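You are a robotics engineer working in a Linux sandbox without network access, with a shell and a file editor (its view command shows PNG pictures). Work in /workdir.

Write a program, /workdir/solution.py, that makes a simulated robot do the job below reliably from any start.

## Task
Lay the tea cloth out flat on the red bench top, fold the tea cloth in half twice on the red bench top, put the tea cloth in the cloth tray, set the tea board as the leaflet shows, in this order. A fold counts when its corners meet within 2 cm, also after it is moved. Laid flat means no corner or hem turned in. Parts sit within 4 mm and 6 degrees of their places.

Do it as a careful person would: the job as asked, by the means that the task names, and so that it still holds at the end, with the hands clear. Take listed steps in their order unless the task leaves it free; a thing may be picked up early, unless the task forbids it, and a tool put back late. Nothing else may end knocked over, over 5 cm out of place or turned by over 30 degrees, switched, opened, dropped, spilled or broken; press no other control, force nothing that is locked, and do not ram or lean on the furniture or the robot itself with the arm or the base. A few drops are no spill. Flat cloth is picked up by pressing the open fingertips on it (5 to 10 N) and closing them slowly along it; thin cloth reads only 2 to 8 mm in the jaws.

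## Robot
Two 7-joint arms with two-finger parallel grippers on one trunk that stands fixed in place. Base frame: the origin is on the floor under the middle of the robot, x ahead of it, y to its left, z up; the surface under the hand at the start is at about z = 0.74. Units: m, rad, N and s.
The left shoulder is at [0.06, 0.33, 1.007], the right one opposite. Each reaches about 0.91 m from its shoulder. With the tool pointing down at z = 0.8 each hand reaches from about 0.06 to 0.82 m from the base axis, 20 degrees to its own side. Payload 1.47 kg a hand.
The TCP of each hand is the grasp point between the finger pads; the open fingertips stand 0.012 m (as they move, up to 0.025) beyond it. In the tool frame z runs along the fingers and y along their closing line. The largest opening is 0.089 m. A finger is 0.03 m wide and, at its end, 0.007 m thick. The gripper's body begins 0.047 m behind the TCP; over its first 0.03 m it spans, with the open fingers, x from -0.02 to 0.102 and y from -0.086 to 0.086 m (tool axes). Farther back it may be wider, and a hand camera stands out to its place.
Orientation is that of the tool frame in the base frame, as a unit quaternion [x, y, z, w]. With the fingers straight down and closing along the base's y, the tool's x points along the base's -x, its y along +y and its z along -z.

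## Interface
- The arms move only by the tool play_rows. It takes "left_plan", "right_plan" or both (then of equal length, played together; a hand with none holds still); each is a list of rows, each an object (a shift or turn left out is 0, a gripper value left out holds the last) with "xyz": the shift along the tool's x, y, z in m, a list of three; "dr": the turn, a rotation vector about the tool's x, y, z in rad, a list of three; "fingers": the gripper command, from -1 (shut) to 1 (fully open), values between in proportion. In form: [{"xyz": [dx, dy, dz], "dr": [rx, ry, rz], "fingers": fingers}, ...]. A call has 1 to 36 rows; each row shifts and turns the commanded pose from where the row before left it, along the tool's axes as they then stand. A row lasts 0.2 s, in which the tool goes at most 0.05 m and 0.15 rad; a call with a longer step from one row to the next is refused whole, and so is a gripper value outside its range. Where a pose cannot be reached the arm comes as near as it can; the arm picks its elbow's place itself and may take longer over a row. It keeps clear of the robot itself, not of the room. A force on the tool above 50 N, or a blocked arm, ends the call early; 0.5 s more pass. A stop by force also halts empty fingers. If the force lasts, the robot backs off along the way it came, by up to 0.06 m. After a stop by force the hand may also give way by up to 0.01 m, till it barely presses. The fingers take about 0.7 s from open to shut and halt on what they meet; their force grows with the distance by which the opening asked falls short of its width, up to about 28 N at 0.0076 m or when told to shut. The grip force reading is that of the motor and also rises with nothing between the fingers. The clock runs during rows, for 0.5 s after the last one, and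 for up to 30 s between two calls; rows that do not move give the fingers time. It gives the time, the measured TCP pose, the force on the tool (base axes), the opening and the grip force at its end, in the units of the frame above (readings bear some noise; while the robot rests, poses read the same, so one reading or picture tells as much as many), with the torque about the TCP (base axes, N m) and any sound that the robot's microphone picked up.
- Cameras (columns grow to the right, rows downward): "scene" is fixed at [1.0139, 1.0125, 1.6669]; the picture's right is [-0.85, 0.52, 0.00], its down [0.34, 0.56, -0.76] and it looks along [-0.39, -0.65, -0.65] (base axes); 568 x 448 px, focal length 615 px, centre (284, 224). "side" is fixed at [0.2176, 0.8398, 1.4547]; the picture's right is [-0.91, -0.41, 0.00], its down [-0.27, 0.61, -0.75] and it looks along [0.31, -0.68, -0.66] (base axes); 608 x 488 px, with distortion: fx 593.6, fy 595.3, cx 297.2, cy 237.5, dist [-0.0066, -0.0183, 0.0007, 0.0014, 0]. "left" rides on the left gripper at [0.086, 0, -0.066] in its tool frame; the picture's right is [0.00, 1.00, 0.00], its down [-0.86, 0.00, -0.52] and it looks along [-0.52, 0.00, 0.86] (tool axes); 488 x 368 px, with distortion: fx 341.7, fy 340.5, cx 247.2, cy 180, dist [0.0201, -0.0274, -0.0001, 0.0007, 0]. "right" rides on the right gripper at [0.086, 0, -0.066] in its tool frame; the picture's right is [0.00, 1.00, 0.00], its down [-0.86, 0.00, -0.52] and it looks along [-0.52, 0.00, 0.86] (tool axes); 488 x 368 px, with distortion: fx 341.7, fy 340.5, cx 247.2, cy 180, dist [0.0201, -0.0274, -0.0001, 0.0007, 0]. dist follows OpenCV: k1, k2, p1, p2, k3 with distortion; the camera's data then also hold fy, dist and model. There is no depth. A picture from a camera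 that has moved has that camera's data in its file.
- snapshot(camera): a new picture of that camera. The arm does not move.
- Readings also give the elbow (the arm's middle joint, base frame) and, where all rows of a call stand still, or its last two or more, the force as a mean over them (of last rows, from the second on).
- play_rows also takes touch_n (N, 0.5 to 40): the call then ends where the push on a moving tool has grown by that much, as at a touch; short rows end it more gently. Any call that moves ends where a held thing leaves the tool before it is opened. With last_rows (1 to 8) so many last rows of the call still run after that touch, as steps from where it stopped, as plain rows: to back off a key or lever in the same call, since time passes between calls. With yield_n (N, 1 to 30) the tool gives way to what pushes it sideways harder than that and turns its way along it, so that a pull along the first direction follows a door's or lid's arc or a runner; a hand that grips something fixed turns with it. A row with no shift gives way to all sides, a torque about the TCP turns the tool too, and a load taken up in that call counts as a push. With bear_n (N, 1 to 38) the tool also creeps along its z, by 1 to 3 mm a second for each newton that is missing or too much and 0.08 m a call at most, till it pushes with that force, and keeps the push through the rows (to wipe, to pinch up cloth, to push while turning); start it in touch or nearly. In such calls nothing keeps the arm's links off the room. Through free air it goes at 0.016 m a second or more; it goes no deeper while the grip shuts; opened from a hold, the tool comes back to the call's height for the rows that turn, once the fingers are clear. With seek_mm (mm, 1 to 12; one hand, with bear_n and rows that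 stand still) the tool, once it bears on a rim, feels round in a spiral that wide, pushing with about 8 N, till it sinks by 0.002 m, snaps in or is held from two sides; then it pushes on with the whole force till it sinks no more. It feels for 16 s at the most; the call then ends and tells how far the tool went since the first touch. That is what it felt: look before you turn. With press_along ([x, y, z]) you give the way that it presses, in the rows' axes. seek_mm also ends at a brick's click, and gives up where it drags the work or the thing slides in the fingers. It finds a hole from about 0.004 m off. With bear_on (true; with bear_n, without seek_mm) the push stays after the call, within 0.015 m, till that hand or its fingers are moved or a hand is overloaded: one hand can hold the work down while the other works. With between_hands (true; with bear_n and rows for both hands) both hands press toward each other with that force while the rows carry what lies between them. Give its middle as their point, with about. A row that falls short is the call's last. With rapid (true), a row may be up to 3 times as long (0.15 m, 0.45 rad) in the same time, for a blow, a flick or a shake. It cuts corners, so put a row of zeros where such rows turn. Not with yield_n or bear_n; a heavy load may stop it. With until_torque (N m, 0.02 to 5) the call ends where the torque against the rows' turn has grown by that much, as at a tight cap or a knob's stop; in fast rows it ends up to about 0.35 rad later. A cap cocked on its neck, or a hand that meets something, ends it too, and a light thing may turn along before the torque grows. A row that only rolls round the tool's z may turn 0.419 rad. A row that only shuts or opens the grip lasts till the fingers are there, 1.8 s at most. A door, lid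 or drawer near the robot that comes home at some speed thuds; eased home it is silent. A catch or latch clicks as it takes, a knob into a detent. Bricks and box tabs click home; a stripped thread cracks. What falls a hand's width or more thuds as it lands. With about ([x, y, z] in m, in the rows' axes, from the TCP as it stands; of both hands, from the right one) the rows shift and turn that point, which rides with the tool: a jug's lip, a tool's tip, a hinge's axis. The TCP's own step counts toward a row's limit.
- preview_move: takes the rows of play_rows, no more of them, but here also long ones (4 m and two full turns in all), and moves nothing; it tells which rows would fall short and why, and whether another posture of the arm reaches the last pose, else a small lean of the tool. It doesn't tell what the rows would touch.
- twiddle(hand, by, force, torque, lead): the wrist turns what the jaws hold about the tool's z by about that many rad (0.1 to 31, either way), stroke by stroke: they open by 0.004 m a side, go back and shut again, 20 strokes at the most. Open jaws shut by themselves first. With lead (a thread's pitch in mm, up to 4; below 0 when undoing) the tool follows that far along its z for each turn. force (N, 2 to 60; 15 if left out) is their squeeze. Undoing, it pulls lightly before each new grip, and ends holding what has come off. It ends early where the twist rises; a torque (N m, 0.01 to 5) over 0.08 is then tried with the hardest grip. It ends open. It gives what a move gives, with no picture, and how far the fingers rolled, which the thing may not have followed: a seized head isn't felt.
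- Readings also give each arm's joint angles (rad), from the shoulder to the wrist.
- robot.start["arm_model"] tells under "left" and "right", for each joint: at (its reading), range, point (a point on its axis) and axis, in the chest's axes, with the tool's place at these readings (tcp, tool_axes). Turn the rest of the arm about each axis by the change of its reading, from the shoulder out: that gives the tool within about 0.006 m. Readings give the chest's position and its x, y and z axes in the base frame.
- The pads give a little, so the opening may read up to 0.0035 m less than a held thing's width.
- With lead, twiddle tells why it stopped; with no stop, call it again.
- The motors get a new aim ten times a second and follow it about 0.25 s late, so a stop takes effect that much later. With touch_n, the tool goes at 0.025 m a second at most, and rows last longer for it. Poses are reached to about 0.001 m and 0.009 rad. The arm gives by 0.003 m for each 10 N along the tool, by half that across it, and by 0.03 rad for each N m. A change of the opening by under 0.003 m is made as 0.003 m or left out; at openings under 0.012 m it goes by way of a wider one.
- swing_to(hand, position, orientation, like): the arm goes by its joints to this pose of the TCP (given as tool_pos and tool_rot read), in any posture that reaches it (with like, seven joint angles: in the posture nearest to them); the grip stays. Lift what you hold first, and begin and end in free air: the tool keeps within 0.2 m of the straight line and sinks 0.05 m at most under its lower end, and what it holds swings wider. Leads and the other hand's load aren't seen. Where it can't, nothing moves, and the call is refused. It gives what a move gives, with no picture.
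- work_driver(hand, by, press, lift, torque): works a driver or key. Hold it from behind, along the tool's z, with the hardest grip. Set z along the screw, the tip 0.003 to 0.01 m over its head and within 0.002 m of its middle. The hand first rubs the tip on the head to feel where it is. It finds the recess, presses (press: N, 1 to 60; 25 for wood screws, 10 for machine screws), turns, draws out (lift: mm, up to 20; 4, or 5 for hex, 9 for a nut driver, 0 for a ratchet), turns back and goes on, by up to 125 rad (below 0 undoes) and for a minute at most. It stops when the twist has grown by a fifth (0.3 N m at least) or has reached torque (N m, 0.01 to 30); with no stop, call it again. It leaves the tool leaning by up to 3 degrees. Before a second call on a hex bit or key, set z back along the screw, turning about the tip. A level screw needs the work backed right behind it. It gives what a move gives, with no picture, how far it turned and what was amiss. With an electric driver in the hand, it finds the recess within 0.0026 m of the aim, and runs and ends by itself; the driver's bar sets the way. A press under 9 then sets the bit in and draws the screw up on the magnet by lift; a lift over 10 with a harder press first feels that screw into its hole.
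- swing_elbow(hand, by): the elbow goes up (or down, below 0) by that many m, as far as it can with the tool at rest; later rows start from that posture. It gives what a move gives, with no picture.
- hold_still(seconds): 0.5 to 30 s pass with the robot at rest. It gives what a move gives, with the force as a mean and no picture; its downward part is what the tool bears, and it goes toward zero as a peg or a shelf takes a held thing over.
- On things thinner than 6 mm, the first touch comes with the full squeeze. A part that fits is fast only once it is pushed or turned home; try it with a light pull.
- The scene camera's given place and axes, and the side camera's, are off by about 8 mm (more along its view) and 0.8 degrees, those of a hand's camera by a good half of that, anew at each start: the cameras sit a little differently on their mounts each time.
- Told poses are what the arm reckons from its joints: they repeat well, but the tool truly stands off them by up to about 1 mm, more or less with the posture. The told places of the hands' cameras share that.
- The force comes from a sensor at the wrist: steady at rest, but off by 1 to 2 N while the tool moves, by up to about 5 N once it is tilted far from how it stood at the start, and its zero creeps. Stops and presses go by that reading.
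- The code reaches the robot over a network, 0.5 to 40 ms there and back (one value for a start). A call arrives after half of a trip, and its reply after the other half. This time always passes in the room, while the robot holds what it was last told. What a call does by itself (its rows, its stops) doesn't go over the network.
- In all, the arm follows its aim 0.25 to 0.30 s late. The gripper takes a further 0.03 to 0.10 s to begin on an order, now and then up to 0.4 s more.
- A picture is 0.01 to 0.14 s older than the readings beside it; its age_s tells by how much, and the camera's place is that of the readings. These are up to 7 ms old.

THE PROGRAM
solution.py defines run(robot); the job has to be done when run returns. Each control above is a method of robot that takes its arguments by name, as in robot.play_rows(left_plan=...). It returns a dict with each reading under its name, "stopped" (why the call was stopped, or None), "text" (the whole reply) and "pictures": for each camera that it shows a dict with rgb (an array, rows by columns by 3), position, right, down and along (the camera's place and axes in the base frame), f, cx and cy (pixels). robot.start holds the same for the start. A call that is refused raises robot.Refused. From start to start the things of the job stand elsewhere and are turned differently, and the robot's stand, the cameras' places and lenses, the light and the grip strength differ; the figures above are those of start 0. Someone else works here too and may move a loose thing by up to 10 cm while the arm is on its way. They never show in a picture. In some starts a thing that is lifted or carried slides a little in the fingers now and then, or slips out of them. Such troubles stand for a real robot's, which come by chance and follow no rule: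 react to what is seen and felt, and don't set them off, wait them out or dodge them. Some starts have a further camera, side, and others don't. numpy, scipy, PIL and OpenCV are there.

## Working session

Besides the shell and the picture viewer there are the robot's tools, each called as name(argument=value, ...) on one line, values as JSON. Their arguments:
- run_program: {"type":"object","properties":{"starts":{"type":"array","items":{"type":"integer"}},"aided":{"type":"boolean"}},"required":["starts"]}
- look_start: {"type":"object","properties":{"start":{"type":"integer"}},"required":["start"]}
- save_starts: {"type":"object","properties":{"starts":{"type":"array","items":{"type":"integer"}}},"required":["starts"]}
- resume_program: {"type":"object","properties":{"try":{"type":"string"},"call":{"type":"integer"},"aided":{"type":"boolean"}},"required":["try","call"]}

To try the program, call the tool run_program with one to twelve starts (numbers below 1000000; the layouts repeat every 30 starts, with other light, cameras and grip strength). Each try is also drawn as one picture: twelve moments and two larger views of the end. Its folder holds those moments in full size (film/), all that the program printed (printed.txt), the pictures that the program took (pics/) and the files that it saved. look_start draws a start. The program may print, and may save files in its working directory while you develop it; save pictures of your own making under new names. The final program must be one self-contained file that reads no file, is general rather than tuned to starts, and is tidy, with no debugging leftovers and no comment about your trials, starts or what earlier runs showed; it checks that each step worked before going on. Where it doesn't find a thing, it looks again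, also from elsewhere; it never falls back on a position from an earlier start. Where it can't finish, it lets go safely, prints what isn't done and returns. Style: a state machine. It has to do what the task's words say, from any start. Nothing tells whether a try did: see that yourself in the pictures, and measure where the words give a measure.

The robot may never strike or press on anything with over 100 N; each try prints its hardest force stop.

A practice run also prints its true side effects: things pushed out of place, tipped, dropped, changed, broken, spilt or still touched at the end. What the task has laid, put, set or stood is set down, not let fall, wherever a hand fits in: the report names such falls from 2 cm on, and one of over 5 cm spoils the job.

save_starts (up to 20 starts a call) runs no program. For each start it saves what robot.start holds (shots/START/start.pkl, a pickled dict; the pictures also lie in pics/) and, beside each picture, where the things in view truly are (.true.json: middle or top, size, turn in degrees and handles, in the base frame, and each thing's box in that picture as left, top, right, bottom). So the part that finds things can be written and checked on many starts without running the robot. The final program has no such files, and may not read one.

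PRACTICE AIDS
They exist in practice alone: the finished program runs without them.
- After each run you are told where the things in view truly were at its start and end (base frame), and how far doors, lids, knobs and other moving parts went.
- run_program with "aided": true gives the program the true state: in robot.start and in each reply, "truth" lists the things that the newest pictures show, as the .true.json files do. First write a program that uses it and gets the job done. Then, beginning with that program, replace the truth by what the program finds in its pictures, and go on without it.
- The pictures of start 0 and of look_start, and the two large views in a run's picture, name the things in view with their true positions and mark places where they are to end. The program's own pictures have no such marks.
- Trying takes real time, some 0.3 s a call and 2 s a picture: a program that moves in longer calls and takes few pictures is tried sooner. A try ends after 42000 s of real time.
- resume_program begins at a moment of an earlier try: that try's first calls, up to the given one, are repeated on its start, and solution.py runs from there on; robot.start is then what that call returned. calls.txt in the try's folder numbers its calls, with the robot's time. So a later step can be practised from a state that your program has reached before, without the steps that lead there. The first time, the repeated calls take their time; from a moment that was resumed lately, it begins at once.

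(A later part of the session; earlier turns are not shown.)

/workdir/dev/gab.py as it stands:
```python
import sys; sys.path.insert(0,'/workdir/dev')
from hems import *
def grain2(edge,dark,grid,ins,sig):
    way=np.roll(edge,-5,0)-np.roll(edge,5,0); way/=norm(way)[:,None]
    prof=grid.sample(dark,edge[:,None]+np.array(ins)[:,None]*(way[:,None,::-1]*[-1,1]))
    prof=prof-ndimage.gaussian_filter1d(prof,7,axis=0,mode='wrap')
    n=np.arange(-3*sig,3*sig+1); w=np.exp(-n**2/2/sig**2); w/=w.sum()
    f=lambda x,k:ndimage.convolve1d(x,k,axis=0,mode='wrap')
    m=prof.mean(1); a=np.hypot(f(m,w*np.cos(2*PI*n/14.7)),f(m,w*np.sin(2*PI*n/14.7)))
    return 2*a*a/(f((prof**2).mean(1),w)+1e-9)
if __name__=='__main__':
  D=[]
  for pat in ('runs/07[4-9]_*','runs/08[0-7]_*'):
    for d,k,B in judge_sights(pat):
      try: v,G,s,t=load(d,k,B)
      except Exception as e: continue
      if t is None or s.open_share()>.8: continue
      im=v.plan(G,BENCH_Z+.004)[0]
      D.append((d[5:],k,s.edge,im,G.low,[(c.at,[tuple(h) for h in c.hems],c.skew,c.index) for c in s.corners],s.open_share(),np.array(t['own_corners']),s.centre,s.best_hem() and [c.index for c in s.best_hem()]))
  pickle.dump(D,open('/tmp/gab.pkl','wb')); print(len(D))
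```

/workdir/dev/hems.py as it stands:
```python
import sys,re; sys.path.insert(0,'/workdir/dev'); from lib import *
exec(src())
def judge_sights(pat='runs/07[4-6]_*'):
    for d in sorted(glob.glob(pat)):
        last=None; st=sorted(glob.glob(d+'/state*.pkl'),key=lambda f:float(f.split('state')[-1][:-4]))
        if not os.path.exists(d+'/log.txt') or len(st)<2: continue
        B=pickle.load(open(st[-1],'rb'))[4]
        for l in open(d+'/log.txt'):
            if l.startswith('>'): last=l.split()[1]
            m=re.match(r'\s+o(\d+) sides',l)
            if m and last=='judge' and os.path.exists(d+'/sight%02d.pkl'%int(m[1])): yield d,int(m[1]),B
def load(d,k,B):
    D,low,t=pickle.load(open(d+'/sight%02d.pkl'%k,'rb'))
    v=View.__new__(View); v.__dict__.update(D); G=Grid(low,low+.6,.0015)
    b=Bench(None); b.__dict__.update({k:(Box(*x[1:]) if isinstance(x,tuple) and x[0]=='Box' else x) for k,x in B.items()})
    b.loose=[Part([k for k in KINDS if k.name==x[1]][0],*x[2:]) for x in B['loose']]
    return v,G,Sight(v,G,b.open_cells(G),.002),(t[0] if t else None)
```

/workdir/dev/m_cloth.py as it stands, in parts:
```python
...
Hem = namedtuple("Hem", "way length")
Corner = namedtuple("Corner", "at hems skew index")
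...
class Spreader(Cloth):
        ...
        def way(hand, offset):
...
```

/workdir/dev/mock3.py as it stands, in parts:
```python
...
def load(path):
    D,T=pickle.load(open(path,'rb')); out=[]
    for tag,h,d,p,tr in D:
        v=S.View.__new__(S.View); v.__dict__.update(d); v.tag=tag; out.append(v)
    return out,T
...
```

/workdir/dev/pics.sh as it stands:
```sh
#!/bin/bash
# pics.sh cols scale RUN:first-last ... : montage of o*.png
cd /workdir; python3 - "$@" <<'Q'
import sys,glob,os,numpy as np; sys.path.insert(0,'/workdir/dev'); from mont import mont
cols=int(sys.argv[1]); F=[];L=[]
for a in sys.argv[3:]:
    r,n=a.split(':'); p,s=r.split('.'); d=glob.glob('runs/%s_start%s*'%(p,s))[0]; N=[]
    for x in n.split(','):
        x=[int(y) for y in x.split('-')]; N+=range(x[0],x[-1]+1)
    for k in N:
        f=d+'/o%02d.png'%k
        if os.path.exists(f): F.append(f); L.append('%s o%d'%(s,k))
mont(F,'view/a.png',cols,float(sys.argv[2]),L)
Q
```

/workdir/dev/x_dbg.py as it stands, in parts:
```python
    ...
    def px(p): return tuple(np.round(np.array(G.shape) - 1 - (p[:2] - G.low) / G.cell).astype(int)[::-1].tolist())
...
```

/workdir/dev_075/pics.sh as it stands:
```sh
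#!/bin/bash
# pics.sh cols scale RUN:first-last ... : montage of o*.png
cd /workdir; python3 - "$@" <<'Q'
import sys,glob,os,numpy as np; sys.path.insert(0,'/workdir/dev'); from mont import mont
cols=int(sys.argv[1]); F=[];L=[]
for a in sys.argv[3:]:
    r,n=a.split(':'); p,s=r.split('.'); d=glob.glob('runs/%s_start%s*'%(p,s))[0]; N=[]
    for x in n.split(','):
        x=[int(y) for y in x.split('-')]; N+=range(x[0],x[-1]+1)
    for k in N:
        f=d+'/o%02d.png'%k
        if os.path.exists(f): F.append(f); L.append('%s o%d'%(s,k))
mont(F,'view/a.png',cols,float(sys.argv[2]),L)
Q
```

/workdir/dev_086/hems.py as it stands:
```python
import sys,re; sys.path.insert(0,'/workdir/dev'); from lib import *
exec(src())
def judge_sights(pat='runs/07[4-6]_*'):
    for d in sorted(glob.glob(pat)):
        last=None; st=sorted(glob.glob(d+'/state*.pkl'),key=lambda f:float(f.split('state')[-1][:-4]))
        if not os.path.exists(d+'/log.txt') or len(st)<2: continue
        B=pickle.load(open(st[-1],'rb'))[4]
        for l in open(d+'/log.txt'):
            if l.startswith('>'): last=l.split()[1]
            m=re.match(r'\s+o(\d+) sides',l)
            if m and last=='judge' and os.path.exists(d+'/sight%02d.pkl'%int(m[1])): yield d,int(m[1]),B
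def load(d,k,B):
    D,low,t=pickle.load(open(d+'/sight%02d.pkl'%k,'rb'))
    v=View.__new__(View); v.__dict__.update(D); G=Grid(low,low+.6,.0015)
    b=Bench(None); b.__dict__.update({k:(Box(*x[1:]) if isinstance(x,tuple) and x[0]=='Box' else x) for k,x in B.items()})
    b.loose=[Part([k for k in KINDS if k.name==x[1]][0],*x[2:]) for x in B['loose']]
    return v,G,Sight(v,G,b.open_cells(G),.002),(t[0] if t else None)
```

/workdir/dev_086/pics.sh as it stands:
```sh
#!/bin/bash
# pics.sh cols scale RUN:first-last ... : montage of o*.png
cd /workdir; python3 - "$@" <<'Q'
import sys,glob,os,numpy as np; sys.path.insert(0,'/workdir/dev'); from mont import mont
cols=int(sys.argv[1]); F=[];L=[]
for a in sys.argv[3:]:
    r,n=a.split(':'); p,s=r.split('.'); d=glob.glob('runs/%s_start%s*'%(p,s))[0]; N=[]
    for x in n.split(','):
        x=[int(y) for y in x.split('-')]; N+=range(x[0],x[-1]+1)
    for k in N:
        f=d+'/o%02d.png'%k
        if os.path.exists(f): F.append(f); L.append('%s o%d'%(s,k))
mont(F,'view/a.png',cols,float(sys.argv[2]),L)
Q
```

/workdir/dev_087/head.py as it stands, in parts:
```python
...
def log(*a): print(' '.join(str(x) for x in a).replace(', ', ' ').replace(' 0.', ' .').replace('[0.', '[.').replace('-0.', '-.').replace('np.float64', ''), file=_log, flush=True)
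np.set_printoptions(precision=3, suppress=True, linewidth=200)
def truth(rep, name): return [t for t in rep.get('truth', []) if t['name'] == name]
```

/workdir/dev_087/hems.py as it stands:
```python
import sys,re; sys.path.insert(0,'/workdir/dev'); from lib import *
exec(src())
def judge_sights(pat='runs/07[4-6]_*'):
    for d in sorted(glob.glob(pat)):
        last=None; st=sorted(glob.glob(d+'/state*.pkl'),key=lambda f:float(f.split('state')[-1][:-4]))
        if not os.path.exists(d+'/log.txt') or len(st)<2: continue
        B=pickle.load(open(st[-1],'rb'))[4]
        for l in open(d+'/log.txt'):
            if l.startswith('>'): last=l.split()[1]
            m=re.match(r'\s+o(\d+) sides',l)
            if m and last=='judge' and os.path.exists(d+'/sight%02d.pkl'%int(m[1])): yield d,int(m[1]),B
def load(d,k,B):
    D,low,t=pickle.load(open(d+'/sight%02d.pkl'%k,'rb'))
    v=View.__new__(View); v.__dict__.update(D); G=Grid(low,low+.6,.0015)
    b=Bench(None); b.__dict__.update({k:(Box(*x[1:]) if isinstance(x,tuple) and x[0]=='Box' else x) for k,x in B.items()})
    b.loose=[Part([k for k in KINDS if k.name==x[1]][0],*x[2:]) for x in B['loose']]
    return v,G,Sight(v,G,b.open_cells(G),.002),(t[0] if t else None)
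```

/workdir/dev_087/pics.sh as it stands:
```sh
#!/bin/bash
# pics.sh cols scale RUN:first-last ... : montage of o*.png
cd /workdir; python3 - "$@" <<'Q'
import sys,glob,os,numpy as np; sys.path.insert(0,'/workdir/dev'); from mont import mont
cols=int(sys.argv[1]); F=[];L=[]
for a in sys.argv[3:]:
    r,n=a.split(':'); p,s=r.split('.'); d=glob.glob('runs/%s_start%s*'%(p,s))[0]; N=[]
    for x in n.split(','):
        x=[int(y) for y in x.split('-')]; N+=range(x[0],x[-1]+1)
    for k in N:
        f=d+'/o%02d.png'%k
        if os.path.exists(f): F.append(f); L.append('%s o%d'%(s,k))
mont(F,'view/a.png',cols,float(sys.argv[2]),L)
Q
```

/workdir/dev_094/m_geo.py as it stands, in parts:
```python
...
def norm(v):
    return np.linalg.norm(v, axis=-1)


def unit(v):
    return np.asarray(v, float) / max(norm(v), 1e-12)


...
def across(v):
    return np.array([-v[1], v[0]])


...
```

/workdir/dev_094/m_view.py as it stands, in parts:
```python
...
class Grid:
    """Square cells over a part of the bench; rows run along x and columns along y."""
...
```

```bash
cd /workdir; grep -B1 -H SEEK runs/07[3-9]_*/log.txt runs/08[0-7]_*/log.txt | grep -v "^--" | sed 's/runs.//; s/.log.txt//' | paste - - | cut -c1-170; grep -h "SEAT" runs/08[3-7]_*/log.txt | awk '{print $2,$4}' | sort | awk '{a[$1]=a[$1]" "$2*1000} END{for(k in a) print k,a[k]}'; grep -H "NOT IN" runs/0[78]*/log.txt | cut -c1-80
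```

```text
074_start123-   SEAT pot dz .0042 [.477 .802]	074_start123:   SEEK dz -.0013 [-6.423 -.898] time: 161.4 left_tool_pos: [.4399 .6496 .8069] left_tool_rot: [.931 .366 .002 
074_start123-   SEAT strainer dz .0340 [-.39  -.308]	074_start123:   SEEK dz .0012 [ .41  -.808] time: 251.2 left_tool_pos: [.4406 .6458 .8369] left_tool_rot: [.968 .252 
074_start123-   SEAT lid dz .0066 [ .473 -.12 ]	074_start123:   SEEK dz .0057 [1.173 1.38 ] time: 303.0 left_tool_pos: [.4413 .6472 .8597] left_tool_rot: [.942 .336 .0 -.
074_start123-   SEAT lid dz .0109 [.726 .144]	074_start123:   SEEK dz .0050 [1.426 1.044] time: 379.4 left_tool_pos: [.4416 .6468 .859] left_tool_rot: [.941 .34 -.004 -.0
074_start123-   SEAT caddy dz .0093 [ .981 -.152]	074_start123:   SEEK dz .0014 [ .981 -5.052] time: 529.0 left_tool_pos: [.4398 .5446 .8128] left_tool_rot: [.963 .271 .0
074_start123-   SEAT cup dz .0112 [ .226 -.324]	074_start123:   SEEK dz .0111 [-1.474  1.376] time: 697.9 left_tool_pos: [.3537 .4993 .8045] left_tool_rot: [.936 .352 -.0
074_start135-   SEAT pot dz .0080 [-.305 -.843]	074_start135:   SEEK dz -.0017 [-8.105 -3.843] time: 103.0 left_tool_pos: [.313 .5623 .8065] left_tool_rot: [.925 .381 -.0
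074_start135-   SEAT cup dz .0084 [.312 .252]	074_start135:   SEEK dz -.0008 [ .212 -.248] time: 293.7 left_tool_pos: [.233 .6031 .7926] left_tool_rot: [.953 .301 .006 -.
074_start135-   SEAT cup dz .0100 [.596 .132]	074_start135:   SEEK dz .0004 [ .396 -1.768] time: 334.3 left_tool_pos: [.2393 .538 .7938] left_tool_rot: [.907 .421 .0 -.00
074_start153-   SEAT lid dz .0046 [-.257 -.382]	074_start153:   SEEK dz -.0020 [1.043 .618] time: 201.5 left_tool_pos: [.4458 .6525 .852] left_tool_rot: [.937 .349 .003 -
074_start153-   SEAT cup dz .0082 [-.285 -.724]	074_start153:   SEEK dz -.0005 [-1.885 -1.124] time: 440.6 left_tool_pos: [.3665 .5068 .7929] left_tool_rot: [.936 .352 .0
074_start154-   SEAT pot dz .0085 [-.307 -.187]	074_start154:   SEEK dz -.0032 [.393 6.613] time: 144.1 left_tool_pos: [.288 .1751 .805] left_tool_rot: [.953 -.303 .002 .
074_start154-   SEAT cup dz .0085 [-.359 -.345]	074_start154:   SEEK dz -.0007 [-1.759 -.545] time: 526.8 left_tool_pos: [.3632 .1733 .7927] left_tool_rot: [.965 .261 -.0
074_start154-   SEAT cup dz .0091 [.283 .274]	074_start154:   SEEK dz -.0001 [-1.117  .874] time: 590.1 left_tool_pos: [.3781 .2368 .7933] left_tool_rot: [.856 -.517 -.00
074_start154-   SEAT cup dz .0086 [-.121 -.128]	074_start154:   SEEK dz -.0003 [-2.221 -.128] time: 655.5 left_tool_pos: [.3919 .2984 .7931] left_tool_rot: [.967 .255 -.0
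074_start160-   SEAT pot dz .0041 [-.452  .102]	074_start160:   SEEK dz -.0011 [-2.652  1.502] time: 104.8 left_tool_pos: [.3032 .316 .8069] left_tool_rot: [.996 -.021 -.
074_start160-   SEAT lid dz .0055 [.855 .277]	074_start160:   SEEK dz -.0020 [ 1.255 -.023] time: 199.6 left_tool_pos: [.303 .3156 .852] left_tool_rot: [.999 -.04 .003 -.
074_start160-   SEAT cup dz .0076 [.033 .363]	074_start160:   SEEK dz -.0007 [-2.267 -.437] time: 283.4 left_tool_pos: [.3694 .2587 .7927] left_tool_rot: [.995 -.102 -.00
074_start160-   SEAT cup dz .0081 [ .467 -.304]	074_start160:   SEEK dz -.0001 [1.467 1.096] time: 410.7 left_tool_pos: [.388 .3872 .7933] left_tool_rot: [.958 .286 -.001
074_start167-   SEAT cup dz .0080 [.09  .174]	074_start167:   SEEK dz -.0007 [-.51  -2.326] time: 460.6 left_tool_pos: [.4024 .4762 .7927] left_tool_rot: [.979 .204 .002 
074_start167-   SEAT cup dz .0093 [ .647 -.214]	074_start167:   SEEK dz -.0000 [ .247 -2.814] time: 503.3 left_tool_pos: [.4101 .4089 .7934] left_tool_rot: [.911 .412 .00
074_start172-   SEAT lid dz .0051 [.303 .37 ]	074_start172:   SEEK dz -.0026 [.503 .27 ] time: 227.6 left_tool_pos: [.4325 .4733 .8514] left_tool_rot: [.985 .174 .004 .0]
083_start250-   SEAT pot dz .0090 [ 1.138 -.266]	083_start250:   SEEK dz .0008 [-.262 -2.466]
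083_start250-   SEAT strainer dz .0326 [-.465  .345]	083_start250:   SEEK dz -.0011 [ .035 -.455]
083_start250-   SEAT lid dz .0062 [.345 .12 ]	083_start250:   SEEK dz -.0021 [-.455  .82 ]
083_start255-   SEAT pot dz .0095 [.279 .083]	083_start255:   SEEK dz -.0004 [ .679 -3.017]
083_start255-   SEAT strainer dz .0323 [.591 .064]	083_start255:   SEEK dz -.0018 [-.509 -.236]
083_start261-   SEAT pot dz .0077 [-.016 -.322]	083_start261:   SEEK dz -.0010 [-8.916 -7.322]
087_start276-   SEAT caddy dz .0086 [-.068  .279]	087_start276:   SEEK dz .0028 [ 5.032 -2.621]
087_start276-   SEAT caddy dz .0126 [.298 1.125]	087_start276:   SEEK dz .0128 [-4.202  .325]
087_start283-   SEAT pot dz .0079 [-.203  .15 ]	087_start283:   SEEK dz -.0013 [-5.003 -8.55 ]
087_start283-   SEAT lid dz .0056 [-.142 -.496]	087_start283:   SEEK dz -.0006 [ .258 -.296]
087_start283-   SEAT cup dz .0086 [-.107  .035]	087_start283:   SEEK dz .0002 [-2.807  3.035]
087_start284-   SEAT pot dz .0094 [.294 .225]	087_start284:   SEEK dz .0002 [.094 1.025]
strainer  0 0.2 0.7 1 1.1 1.6 32.3 32.6
lid  -0.5 -0.9 -1.7 0.1 0.2 0.4 5.6 6.2
pot  -0.7 -1.2 0.7 0.8 7.7 7.9 9 9.4 9.5
caddy  0 -0.1 -0.4 -1 8.6 12.6
cup  -0.1 -0.1 -0.1 -0.2 -0.2 -0.4 -0.4 -0.4 -0.4 -0.5 -0.9 0.1 0.2 0.4 0.7 8.6
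runs/083_start250/log.txt:NOT IN PLACE lid 0
runs/083_start255/log.txt:NOT IN PLACE lid 0
runs/087_start276/log.txt:NOT IN PLACE caddy 1
```

```bash
cd /workdir; for d in runs/07[5-6]_* runs/08[3-8]_*; do [ -f $d/log.txt ] && grep -E "^   (ridge|side) \|" $d/log.txt | grep -B1 -A0 " side " | grep -v "^--" | sed 's/.*\(ridge\|side\).* w/\1 /' | tr '\n' ' ' | sed "s/^/${d#runs/} /; s/side //g; s/$/\n/"; done; grep -n "side |\|raised\|ridge |" runs/087_start270/log.txt | cut -c1-150; dev/pics.sh 5 0.8 087.270:19-21 087.273:10 087.276:9 087.278:8 087.283:8 087.284:15 087.287:9 087.288:19
```

```text
075_start180 ridge 0.0024  0.0024  
075_start181 ridge 0.0023  0.0023  
075_start182 ridge 0.0025  0.0025  
075_start185 ridge 0.0024  0.002  ridge 0.0024  0.0024  
075_start195 ridge 0.0025  0.0029  
075_start199 ridge 0.0024  0.0016  0.0012  0.0  
075_start206 ridge 0.0024  0.0024  
076_start217 ridge 0.0024  0.0028  
076_start218 ridge 0.0024  0.0021  0.0015  0.0  
076_start220 ridge 0.0024  0.0024  
076_start223 ridge 0.0025  0.0025  ridge 0.0025  0.0022  0.0025  
076_start224 ridge 0.0025  0.0095  
076_start227 ridge 0.0024  0.0124  
083_start241 ridge 0.0025  0.0025  
083_start250 ridge 0.0024  0.0028  
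083_start251 ridge 0.0025  0.0025  
083_start255 ridge 0.0024  0.0028  
083_start261 ridge 0.0024  0.0028  
087_start270 ridge 0.0024  0.002  0.002  0.0004  
087_start273 ridge 0.0023  0.0027  
087_start276 ridge 0.0025  0.0028  
087_start278 ridge 0.0025  0.0027  
087_start283 ridge 0.0023  0.0028  
087_start284 ridge 0.0023  0.0023  
087_start287 ridge 0.0024  0.0024  
087_start288 ridge 0.0024  0.0024  
087_start290 ridge 0.002  0.0025  
088_start255 ridge 0.0024  0.0028  
173:   ridge | l [ .459 -.062  .765] w0.0024 
174:raised max2d 297 max3d 297 [[-9 148 1] [-1 148 1] [7 -149 1] [4 -148 5]] top .827
175:   side | r [ .434 -.12   .762] w0.002 
176:raised max2d 297 max3d 297 [[-14 147 1] [-6 147 1] [8 -149 1] [10 -145 3]] top .826
177:   side | r [ .434 -.121  .758] w0.002 
178:raised max2d 297 max3d 297 [[-14 147 1] [-6 147 1] [10 -149 1] [11 -144 4]] top .826
179:   side | r [ .434 -.12   .767] w0.0004 
```

View /workdir/view/a.png

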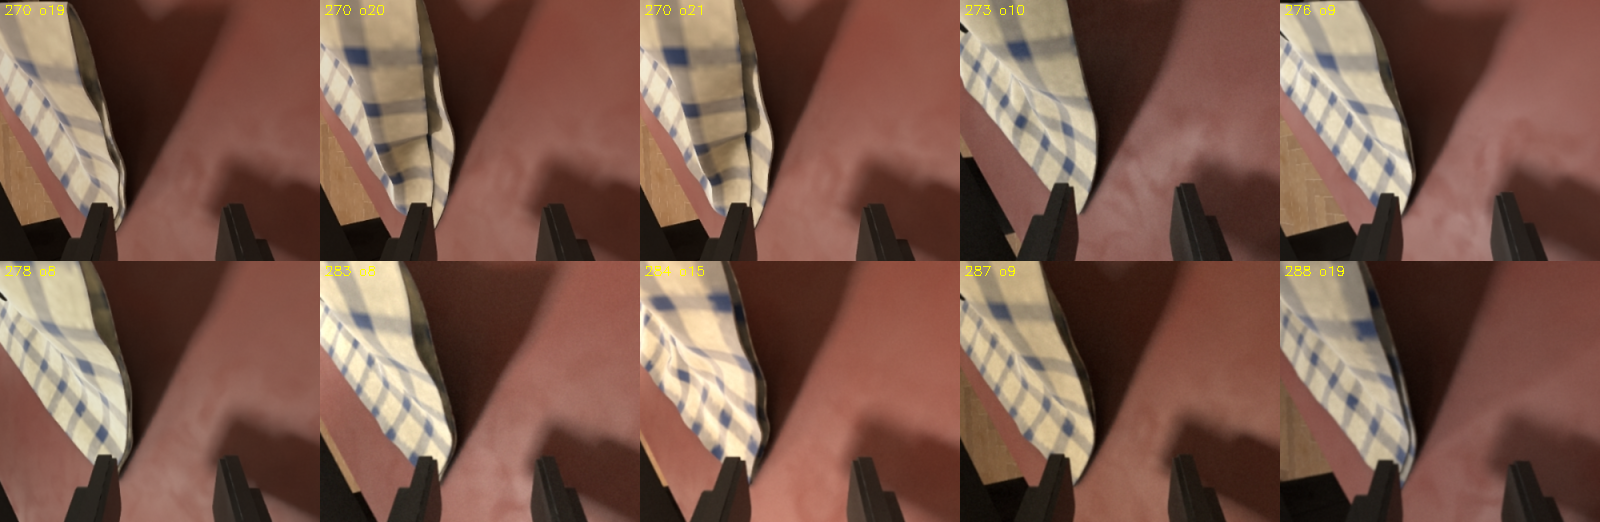

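```bash
cd /workdir; sed -n '/> take_up/,$p' runs/087_start273/log.txt | grep -E "tip|air|TROUBLE|ridge|held" | cut -c1-150; echo; sed -n '/> take_up/,$p' runs/087_start279/log.txt | grep -E "tip|air|TROUBLE|kite|stretch|sides" | grep -v "^>" | cut -c1-130; dev/pics.sh 7 0.55 087.279:10-14,18-24 087.284:7-9 087.286:7-8 087.278:14-17
```

```text
   ridge | r [ .522 -.171  .759] w0.0016 
tip [ .02   .048 -.219] err [-.001  .003  .005] depths [.173 .177 .22  .224]
   air | l [ .424 -.126  .877] w0.0023 | r [ .465 -.14   1.09 ] w0.0016 
tip [ .052  .032 -.251] err [ .093  .054 -.055] depths [-.019 -.013  .196  .202]
   air | l [ .465 -.14   1.121] w0.0027 | r [ .463 -.186  .877] w0.0023 
tip [ .028  .044 -.244] err [-.008 -.002  .003] depths [.067 .079 .246 .247]
   air | l [ .43  -.119  .877] w0.0027 | r [ .465 -.14   1.113] w0.0023 
tip [ .064 -.008 -.239] err [ .076 -.033 -.063] depths [-.021 -.009  .176  .185]
   air | l [ .465 -.14   1.109] w0.0027 | r [ .446 -.185  .877] w0.002 
tip [ .056  .02  -.259] err [-.002  .002  .005] depths [.051 .105 .249 .264]
   air | l [ .458 -.096  .877] w0.002 | r [ .465 -.14   1.13 ] w0.002 

tip [-.04   .016 -.247] err [-.    .    .01] depths [.065 .098 .109 .257]
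   air | l [ .519 -.055  1.116] w0.0036 | r [ .519 -.082  .877] w0.002 
tip [ .028  .032 -.349] err [.026 .002 .003] depths [-.01   .198  .248  .352]
  o10 sides [302  82 308  99] area .245 cuts [20 20 20 21] dent 26 true (0.26 array([ 85 138 221 273]) array([358  53]))
kite .0 [.08 .08]
  o11 sides [302 116 257 121] area .337 cuts [-15  20  34  -2] dent 30 true (0.38 array([159 144 202 196]) array([346  42]))
kite 3.141592653589793 [.08 .074]
  o12 sides [299  54 294 124] area .249 cuts [20 20  9 -8] dent 51 true (0.26 array([ 53 102 218 268]) array([320  51]))
kite .0 [.03 .026000000000000002]
stretch .2491691899720867 .32241452108481644
  o13 sides [236 124 211 289] area .385 cuts [ 1 12 11 38] dent 17 true (0.4 array([157 239 226 269]) array([336  89]))
TROUBLE the cloth does not open from this corner [ .451 -.026  1.135] [ .385 -.258  .772] call 395
  o14 sides [180 365 226 125] area .414 cuts [20 29  9  5] dent 37 true (0.42 array([157 239 236 280]) array([345  89]))
  o15 sides [165 385 255 129] area .427 cuts [20 28 10 43] dent 41 true (0.44 array([174 249 232 281]) array([347  87]))
pairs []
  o16 sides [166 387 263 121] area .426 cuts [20 30 11  3] dent 44 true (0.44 array([174 249 232 281]) array([347  87]))
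pairs [['2/32' '1/12'] ['1/12' '0/8'] ['2/1' '1/12']]
  o17 sides [222 369 188 130] area .411 cuts [21 20  7 11] dent 33 true (0.42 array([180 237 269 273]) array([338  58]))
tip [ .08   .012 -.183] err [ .013 -.008 -.001] depths [.056 .062 .153 .182]
   air | l [.502 .007 .878] w0.0024 | r [ .52  -.055  1.053] w0.0036 
tip [ .06  -.028 -.353] err [.064 .    .006] depths [.019 .224 .255 .359]
  o18 sides [105 274 127 325] area .320 cuts [12 -2  1 20] dent 41 true (0.35 array([237 272  96 128]) array([363  35]))
kite .0 [.034 .166]
stretch .2474790313891047 .2937095692195165
  o19 sides [112 300 131 316] area .302 cuts [  8 -19  21  20] dent 48 true (0.32 array([228 268  92 133]) array([360  43]))
  o20 sides [116 317 140 193] area .291 cuts [ 8 24  5 20] dent 32 true (0.34 array([140 189 130 176]) array([314  50]))
kite 3.141592653589793 [.17200000000000001 .042]
stretch .2288478090312434 .2926977769343665
  o21 sides [ 85 221  75 281] area .185 cuts [-16  -4  -3  20] dent 18 true (0.19 array([160 252 102 118]) array([278 114]))
  o22 sides [127 262 120 321] area .304 cuts [ 1 -5 20 20] dent 47 true (0.33 array([241 282  87 124]) array([364  45]))
kite .0 [.032 .07]
stretch .26456425244387105 .34906691816534907
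  o23 sides [194 367 114 235] area .351 cuts [21 -3 43 20] dent 58 true (0.37 array([252 274 174 229]) array([402  55]))
stretch .16176545638641557 .1792280909978449
  o24 sides [308 176 178 200] area .389 cuts [ -4 -16  19  20] dent 58 true (0.4 array([239 187 161 187]) array([327  79]))
pairs [['2/90' '3/3'] ['2/1' '3/3'] ['2/30' '3/3']]
```

View /workdir/view/a.png

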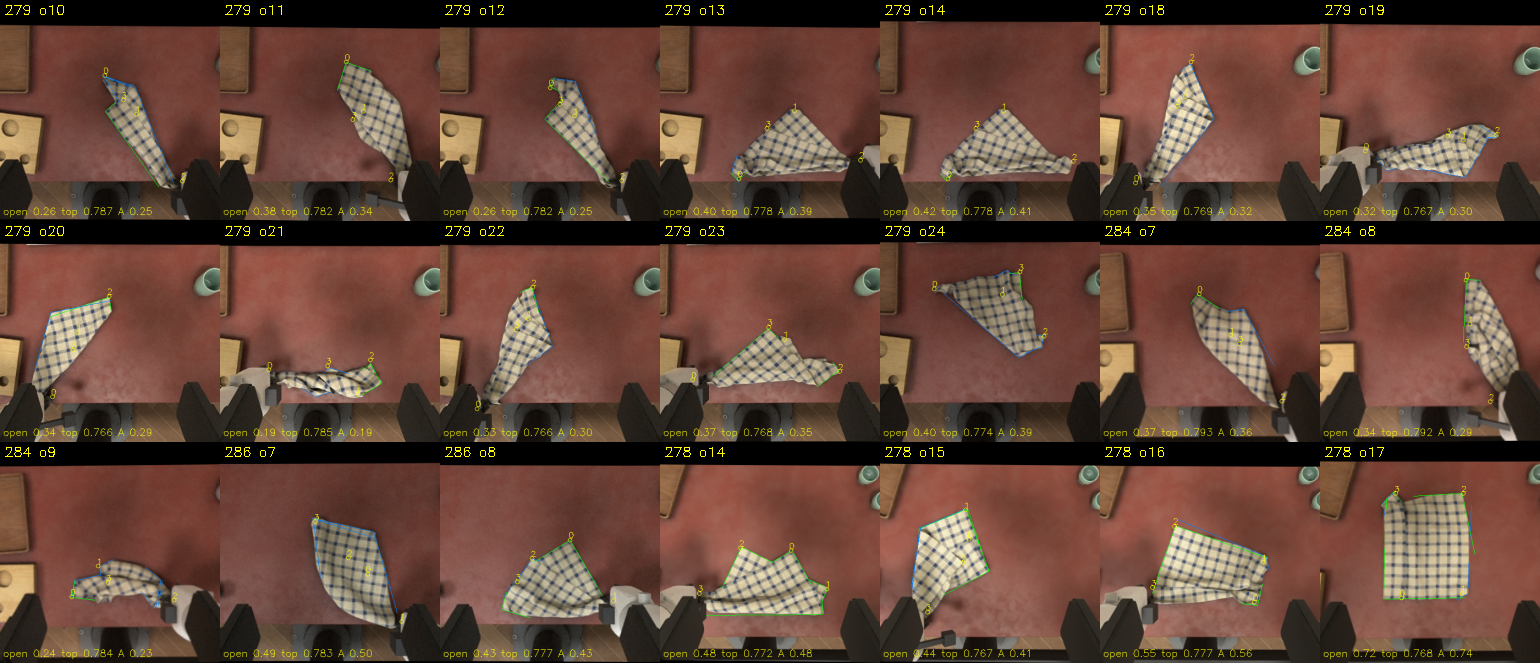

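```bash
cd /workdir; cat > dev/virt.py <<'Q'
import sys; sys.path.insert(0,'/workdir/dev')
from gab import *
ims=[]; n_all=0
for n,k,e,im,low,cs,sh,C,c,h in pickle.load(open('/tmp/gab.pkl','rb')):
    if (k<=2 and sh<.36) or sh>.6: continue
    G=Grid(low,low+.6,.0015); g=grain2(e,np.log(im[...,0]+10.),G,(.004,.008,.012,.016,.02),10)
    cs=[Corner(a,[Hem(*x) for x in H],s,i) for a,H,s,i in cs]; hem=False
    for p,q in permutations(cs,2):
        idx=(p.index+np.arange((q.index-p.index)%len(e)+1))%len(e); L=norm(q.at-p.at); way=unit(q.at-p.at)
        hem|=len(idx)<175 and .24<L<.315 and min(p.hems[0].way@way,-q.hems[1].way@way)>.9 and g[idx].mean()>.36 and ((e[idx]-p.at)@across(way)).max()<.034
    if hem: continue
    n_all+=1
    if n_all%2: continue
    I=im[::-1,::-1,::-1].copy(); px=lambda p:tuple(np.round(np.array(G.shape)-1-(p[:2]-G.low)/G.cell).astype(int)[::-1].tolist())
    for p,a in zip(e,g): cv2.circle(I,px(p),1,(float(255*np.clip(1-3*a,0,1)),float(255*np.clip(3*a-.3,0,1)),0),-1)
    for x in cs: cv2.circle(I,px(x.at),4,(255,255,255),1)
    for i,q in enumerate(C): cv2.putText(I,str(i),px(q),0,.5,(0,255,255),1)
    cc=np.clip(px(c),120,280); I=I[cc[1]-120:cc[1]+120,cc[0]-120:cc[0]+120].copy(); cv2.putText(I,'%s o%d'%(n[1:3]+n[-4:],k),(2,12),0,.45,(255,255,255),1); ims.append(cv2.resize(I,(200,200),interpolation=cv2.INTER_AREA))
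print(n_all); ims=ims[-45:]
while len(ims)%9: ims.append(ims[0]*0)
cv2.imwrite('/workdir/view/a.png',np.vstack([np.hstack(ims[i:i+9]) for i in range(0,len(ims),9)]))
Q
python3 dev/virt.py
```

```text
103
```

View /workdir/view/a.png

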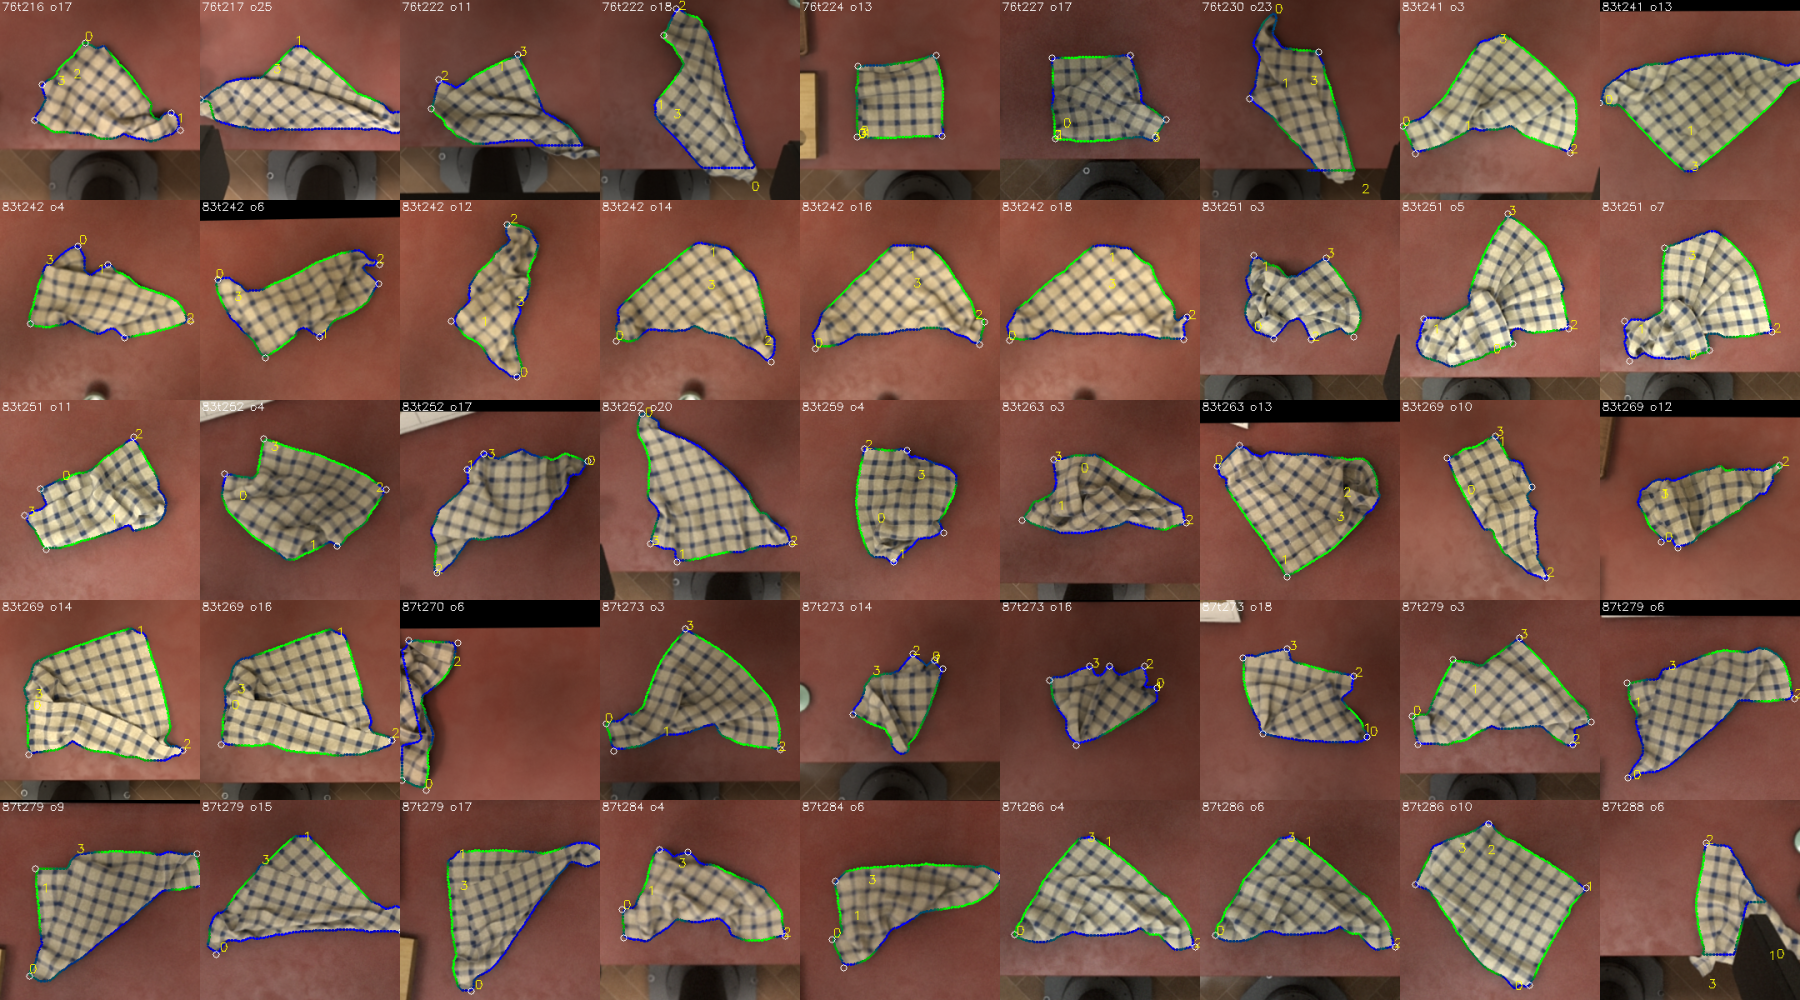

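```bash
cd /workdir; cat > dev/stretch.py <<'Q'
import sys; sys.path.insert(0,'/workdir/dev')
from gab import *
def stretches(e,g,base=.22,wc=1.0,wb=.02):
    n=len(e); a,b=np.roll(e,-12,0)-e,e-np.roll(e,12,0)
    bend=np.clip(np.arctan2(b[:,0]*a[:,1]-b[:,1]*a[:,0],(a*b).sum(1)),0,1.5)
    i,m=np.mgrid[:n,60:152]; j=(i+m)%n; tot=np.r_[0,np.cumsum(np.tile(g-base,2))]*.002
    ch=norm(e[j]-e[i]); sc=tot[i+m]-tot[i]-wc*(m*.002-ch)+wb*(bend[i]+bend[j])
    k=np.unravel_index(sc.argmax(),sc.shape); return sc[k],i[k],j[k],ch[k]
if __name__=='__main__':
  ims=[]; n_all=0; R=[]
  for n,k,e,im,low,cs,sh,C,c,h in pickle.load(open('/tmp/gab.pkl','rb')):
    G=Grid(low,low+.6,.0015); g=grain2(e,np.log(im[...,0]+10.),G,(.004,.008,.012,.016,.02),10)
    cs=[Corner(a,[Hem(*x) for x in H],s,i) for a,H,s,i in cs]; hem=False
    for p,q in permutations(cs,2):
        idx=(p.index+np.arange((q.index-p.index)%len(e)+1))%len(e); L=norm(q.at-p.at); way=unit(q.at-p.at)
        hem|=len(idx)<175 and .24<L<.315 and min(p.hems[0].way@way,-q.hems[1].way@way)>.9 and g[idx].mean()>.36 and ((e[idx]-p.at)@across(way)).max()<.034
    sc,i,j,ch=stretches(e,g); ids=[np.argmin(norm(C[:,:2]-e[x])) for x in(i,j)]; err=max(norm(C[:,:2]-e[x]).min() for x in(i,j))
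    R.append((0 if k<=2 and sh<.36 else 1 if hem else 2,sc,'d' if abs(ids[0]-ids[1])==2 else 'g' if err<.045 and ids[0]!=ids[1] else 'f'))
    if hem or (k<=2 and sh<.36) or sh>.6: continue
    n_all+=1
    if n_all%2: continue
    I=im[::-1,::-1,::-1].copy(); px=lambda p:tuple(np.round(np.array(G.shape)-1-(p[:2]-G.low)/G.cell).astype(int)[::-1].tolist())
    cv2.line(I,px(e[i]),px(e[j]),(0,255,0),2)
    for x,q in enumerate(C): cv2.putText(I,str(x),px(q),0,.5,(0,255,255),1)
    cc=np.clip(px(c),120,280); I=I[cc[1]-120:cc[1]+120,cc[0]-120:cc[0]+120].copy(); cv2.putText(I,'%s o%d s%d L%d'%(n[-3:],k,1000*sc,1000*ch),(2,14),0,.55,(255,255,255),1); ims.append(cv2.resize(I,(180,180),interpolation=cv2.INTER_AREA))
  for grp in range(3): print(grp,[('%.2f'%lo,dict(Counter(r[2] for r in R if r[0]==grp and lo<r[1]<=lo+.02))) for lo in np.arange(.02,.16,.02)])
  ims=ims[-45:]
  cv2.imwrite('/workdir/view/a.png',np.vstack([np.hstack(ims[i:i+9]) for i in range(0,len(ims),9)]))
Q
python3 dev/stretch.py
```

```text
0 [('0.02', {'g': 3, 'f': 1, 'd': 3}), ('0.04', {'g': 5, 'd': 8, 'f': 17}), ('0.06', {'g': 4, 'd': 3, 'f': 14}), ('0.08', {'g': 1, 'f': 3}), ('0.10', {}), ('0.12', {}), ('0.14', {}), ('0.16', {})]
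1 [('0.02', {}), ('0.04', {}), ('0.06', {'d': 1}), ('0.08', {'g': 9, 'f': 5}), ('0.10', {'g': 19, 'f': 5}), ('0.12', {'g': 36, 'f': 1}), ('0.14', {'g': 34, 'f': 2}), ('0.16', {'g': 8, 'f': 3})]
2 [('0.02', {'f': 4, 'g': 3, 'd': 2}), ('0.04', {'g': 5, 'd': 7, 'f': 8}), ('0.06', {'d': 7, 'f': 11, 'g': 13}), ('0.08', {'f': 12, 'g': 11, 'd': 4}), ('0.10', {'g': 10, 'f': 2}), ('0.12', {'g': 6, 'f': 1}), ('0.14', {'g': 1}), ('0.16', {})]
```

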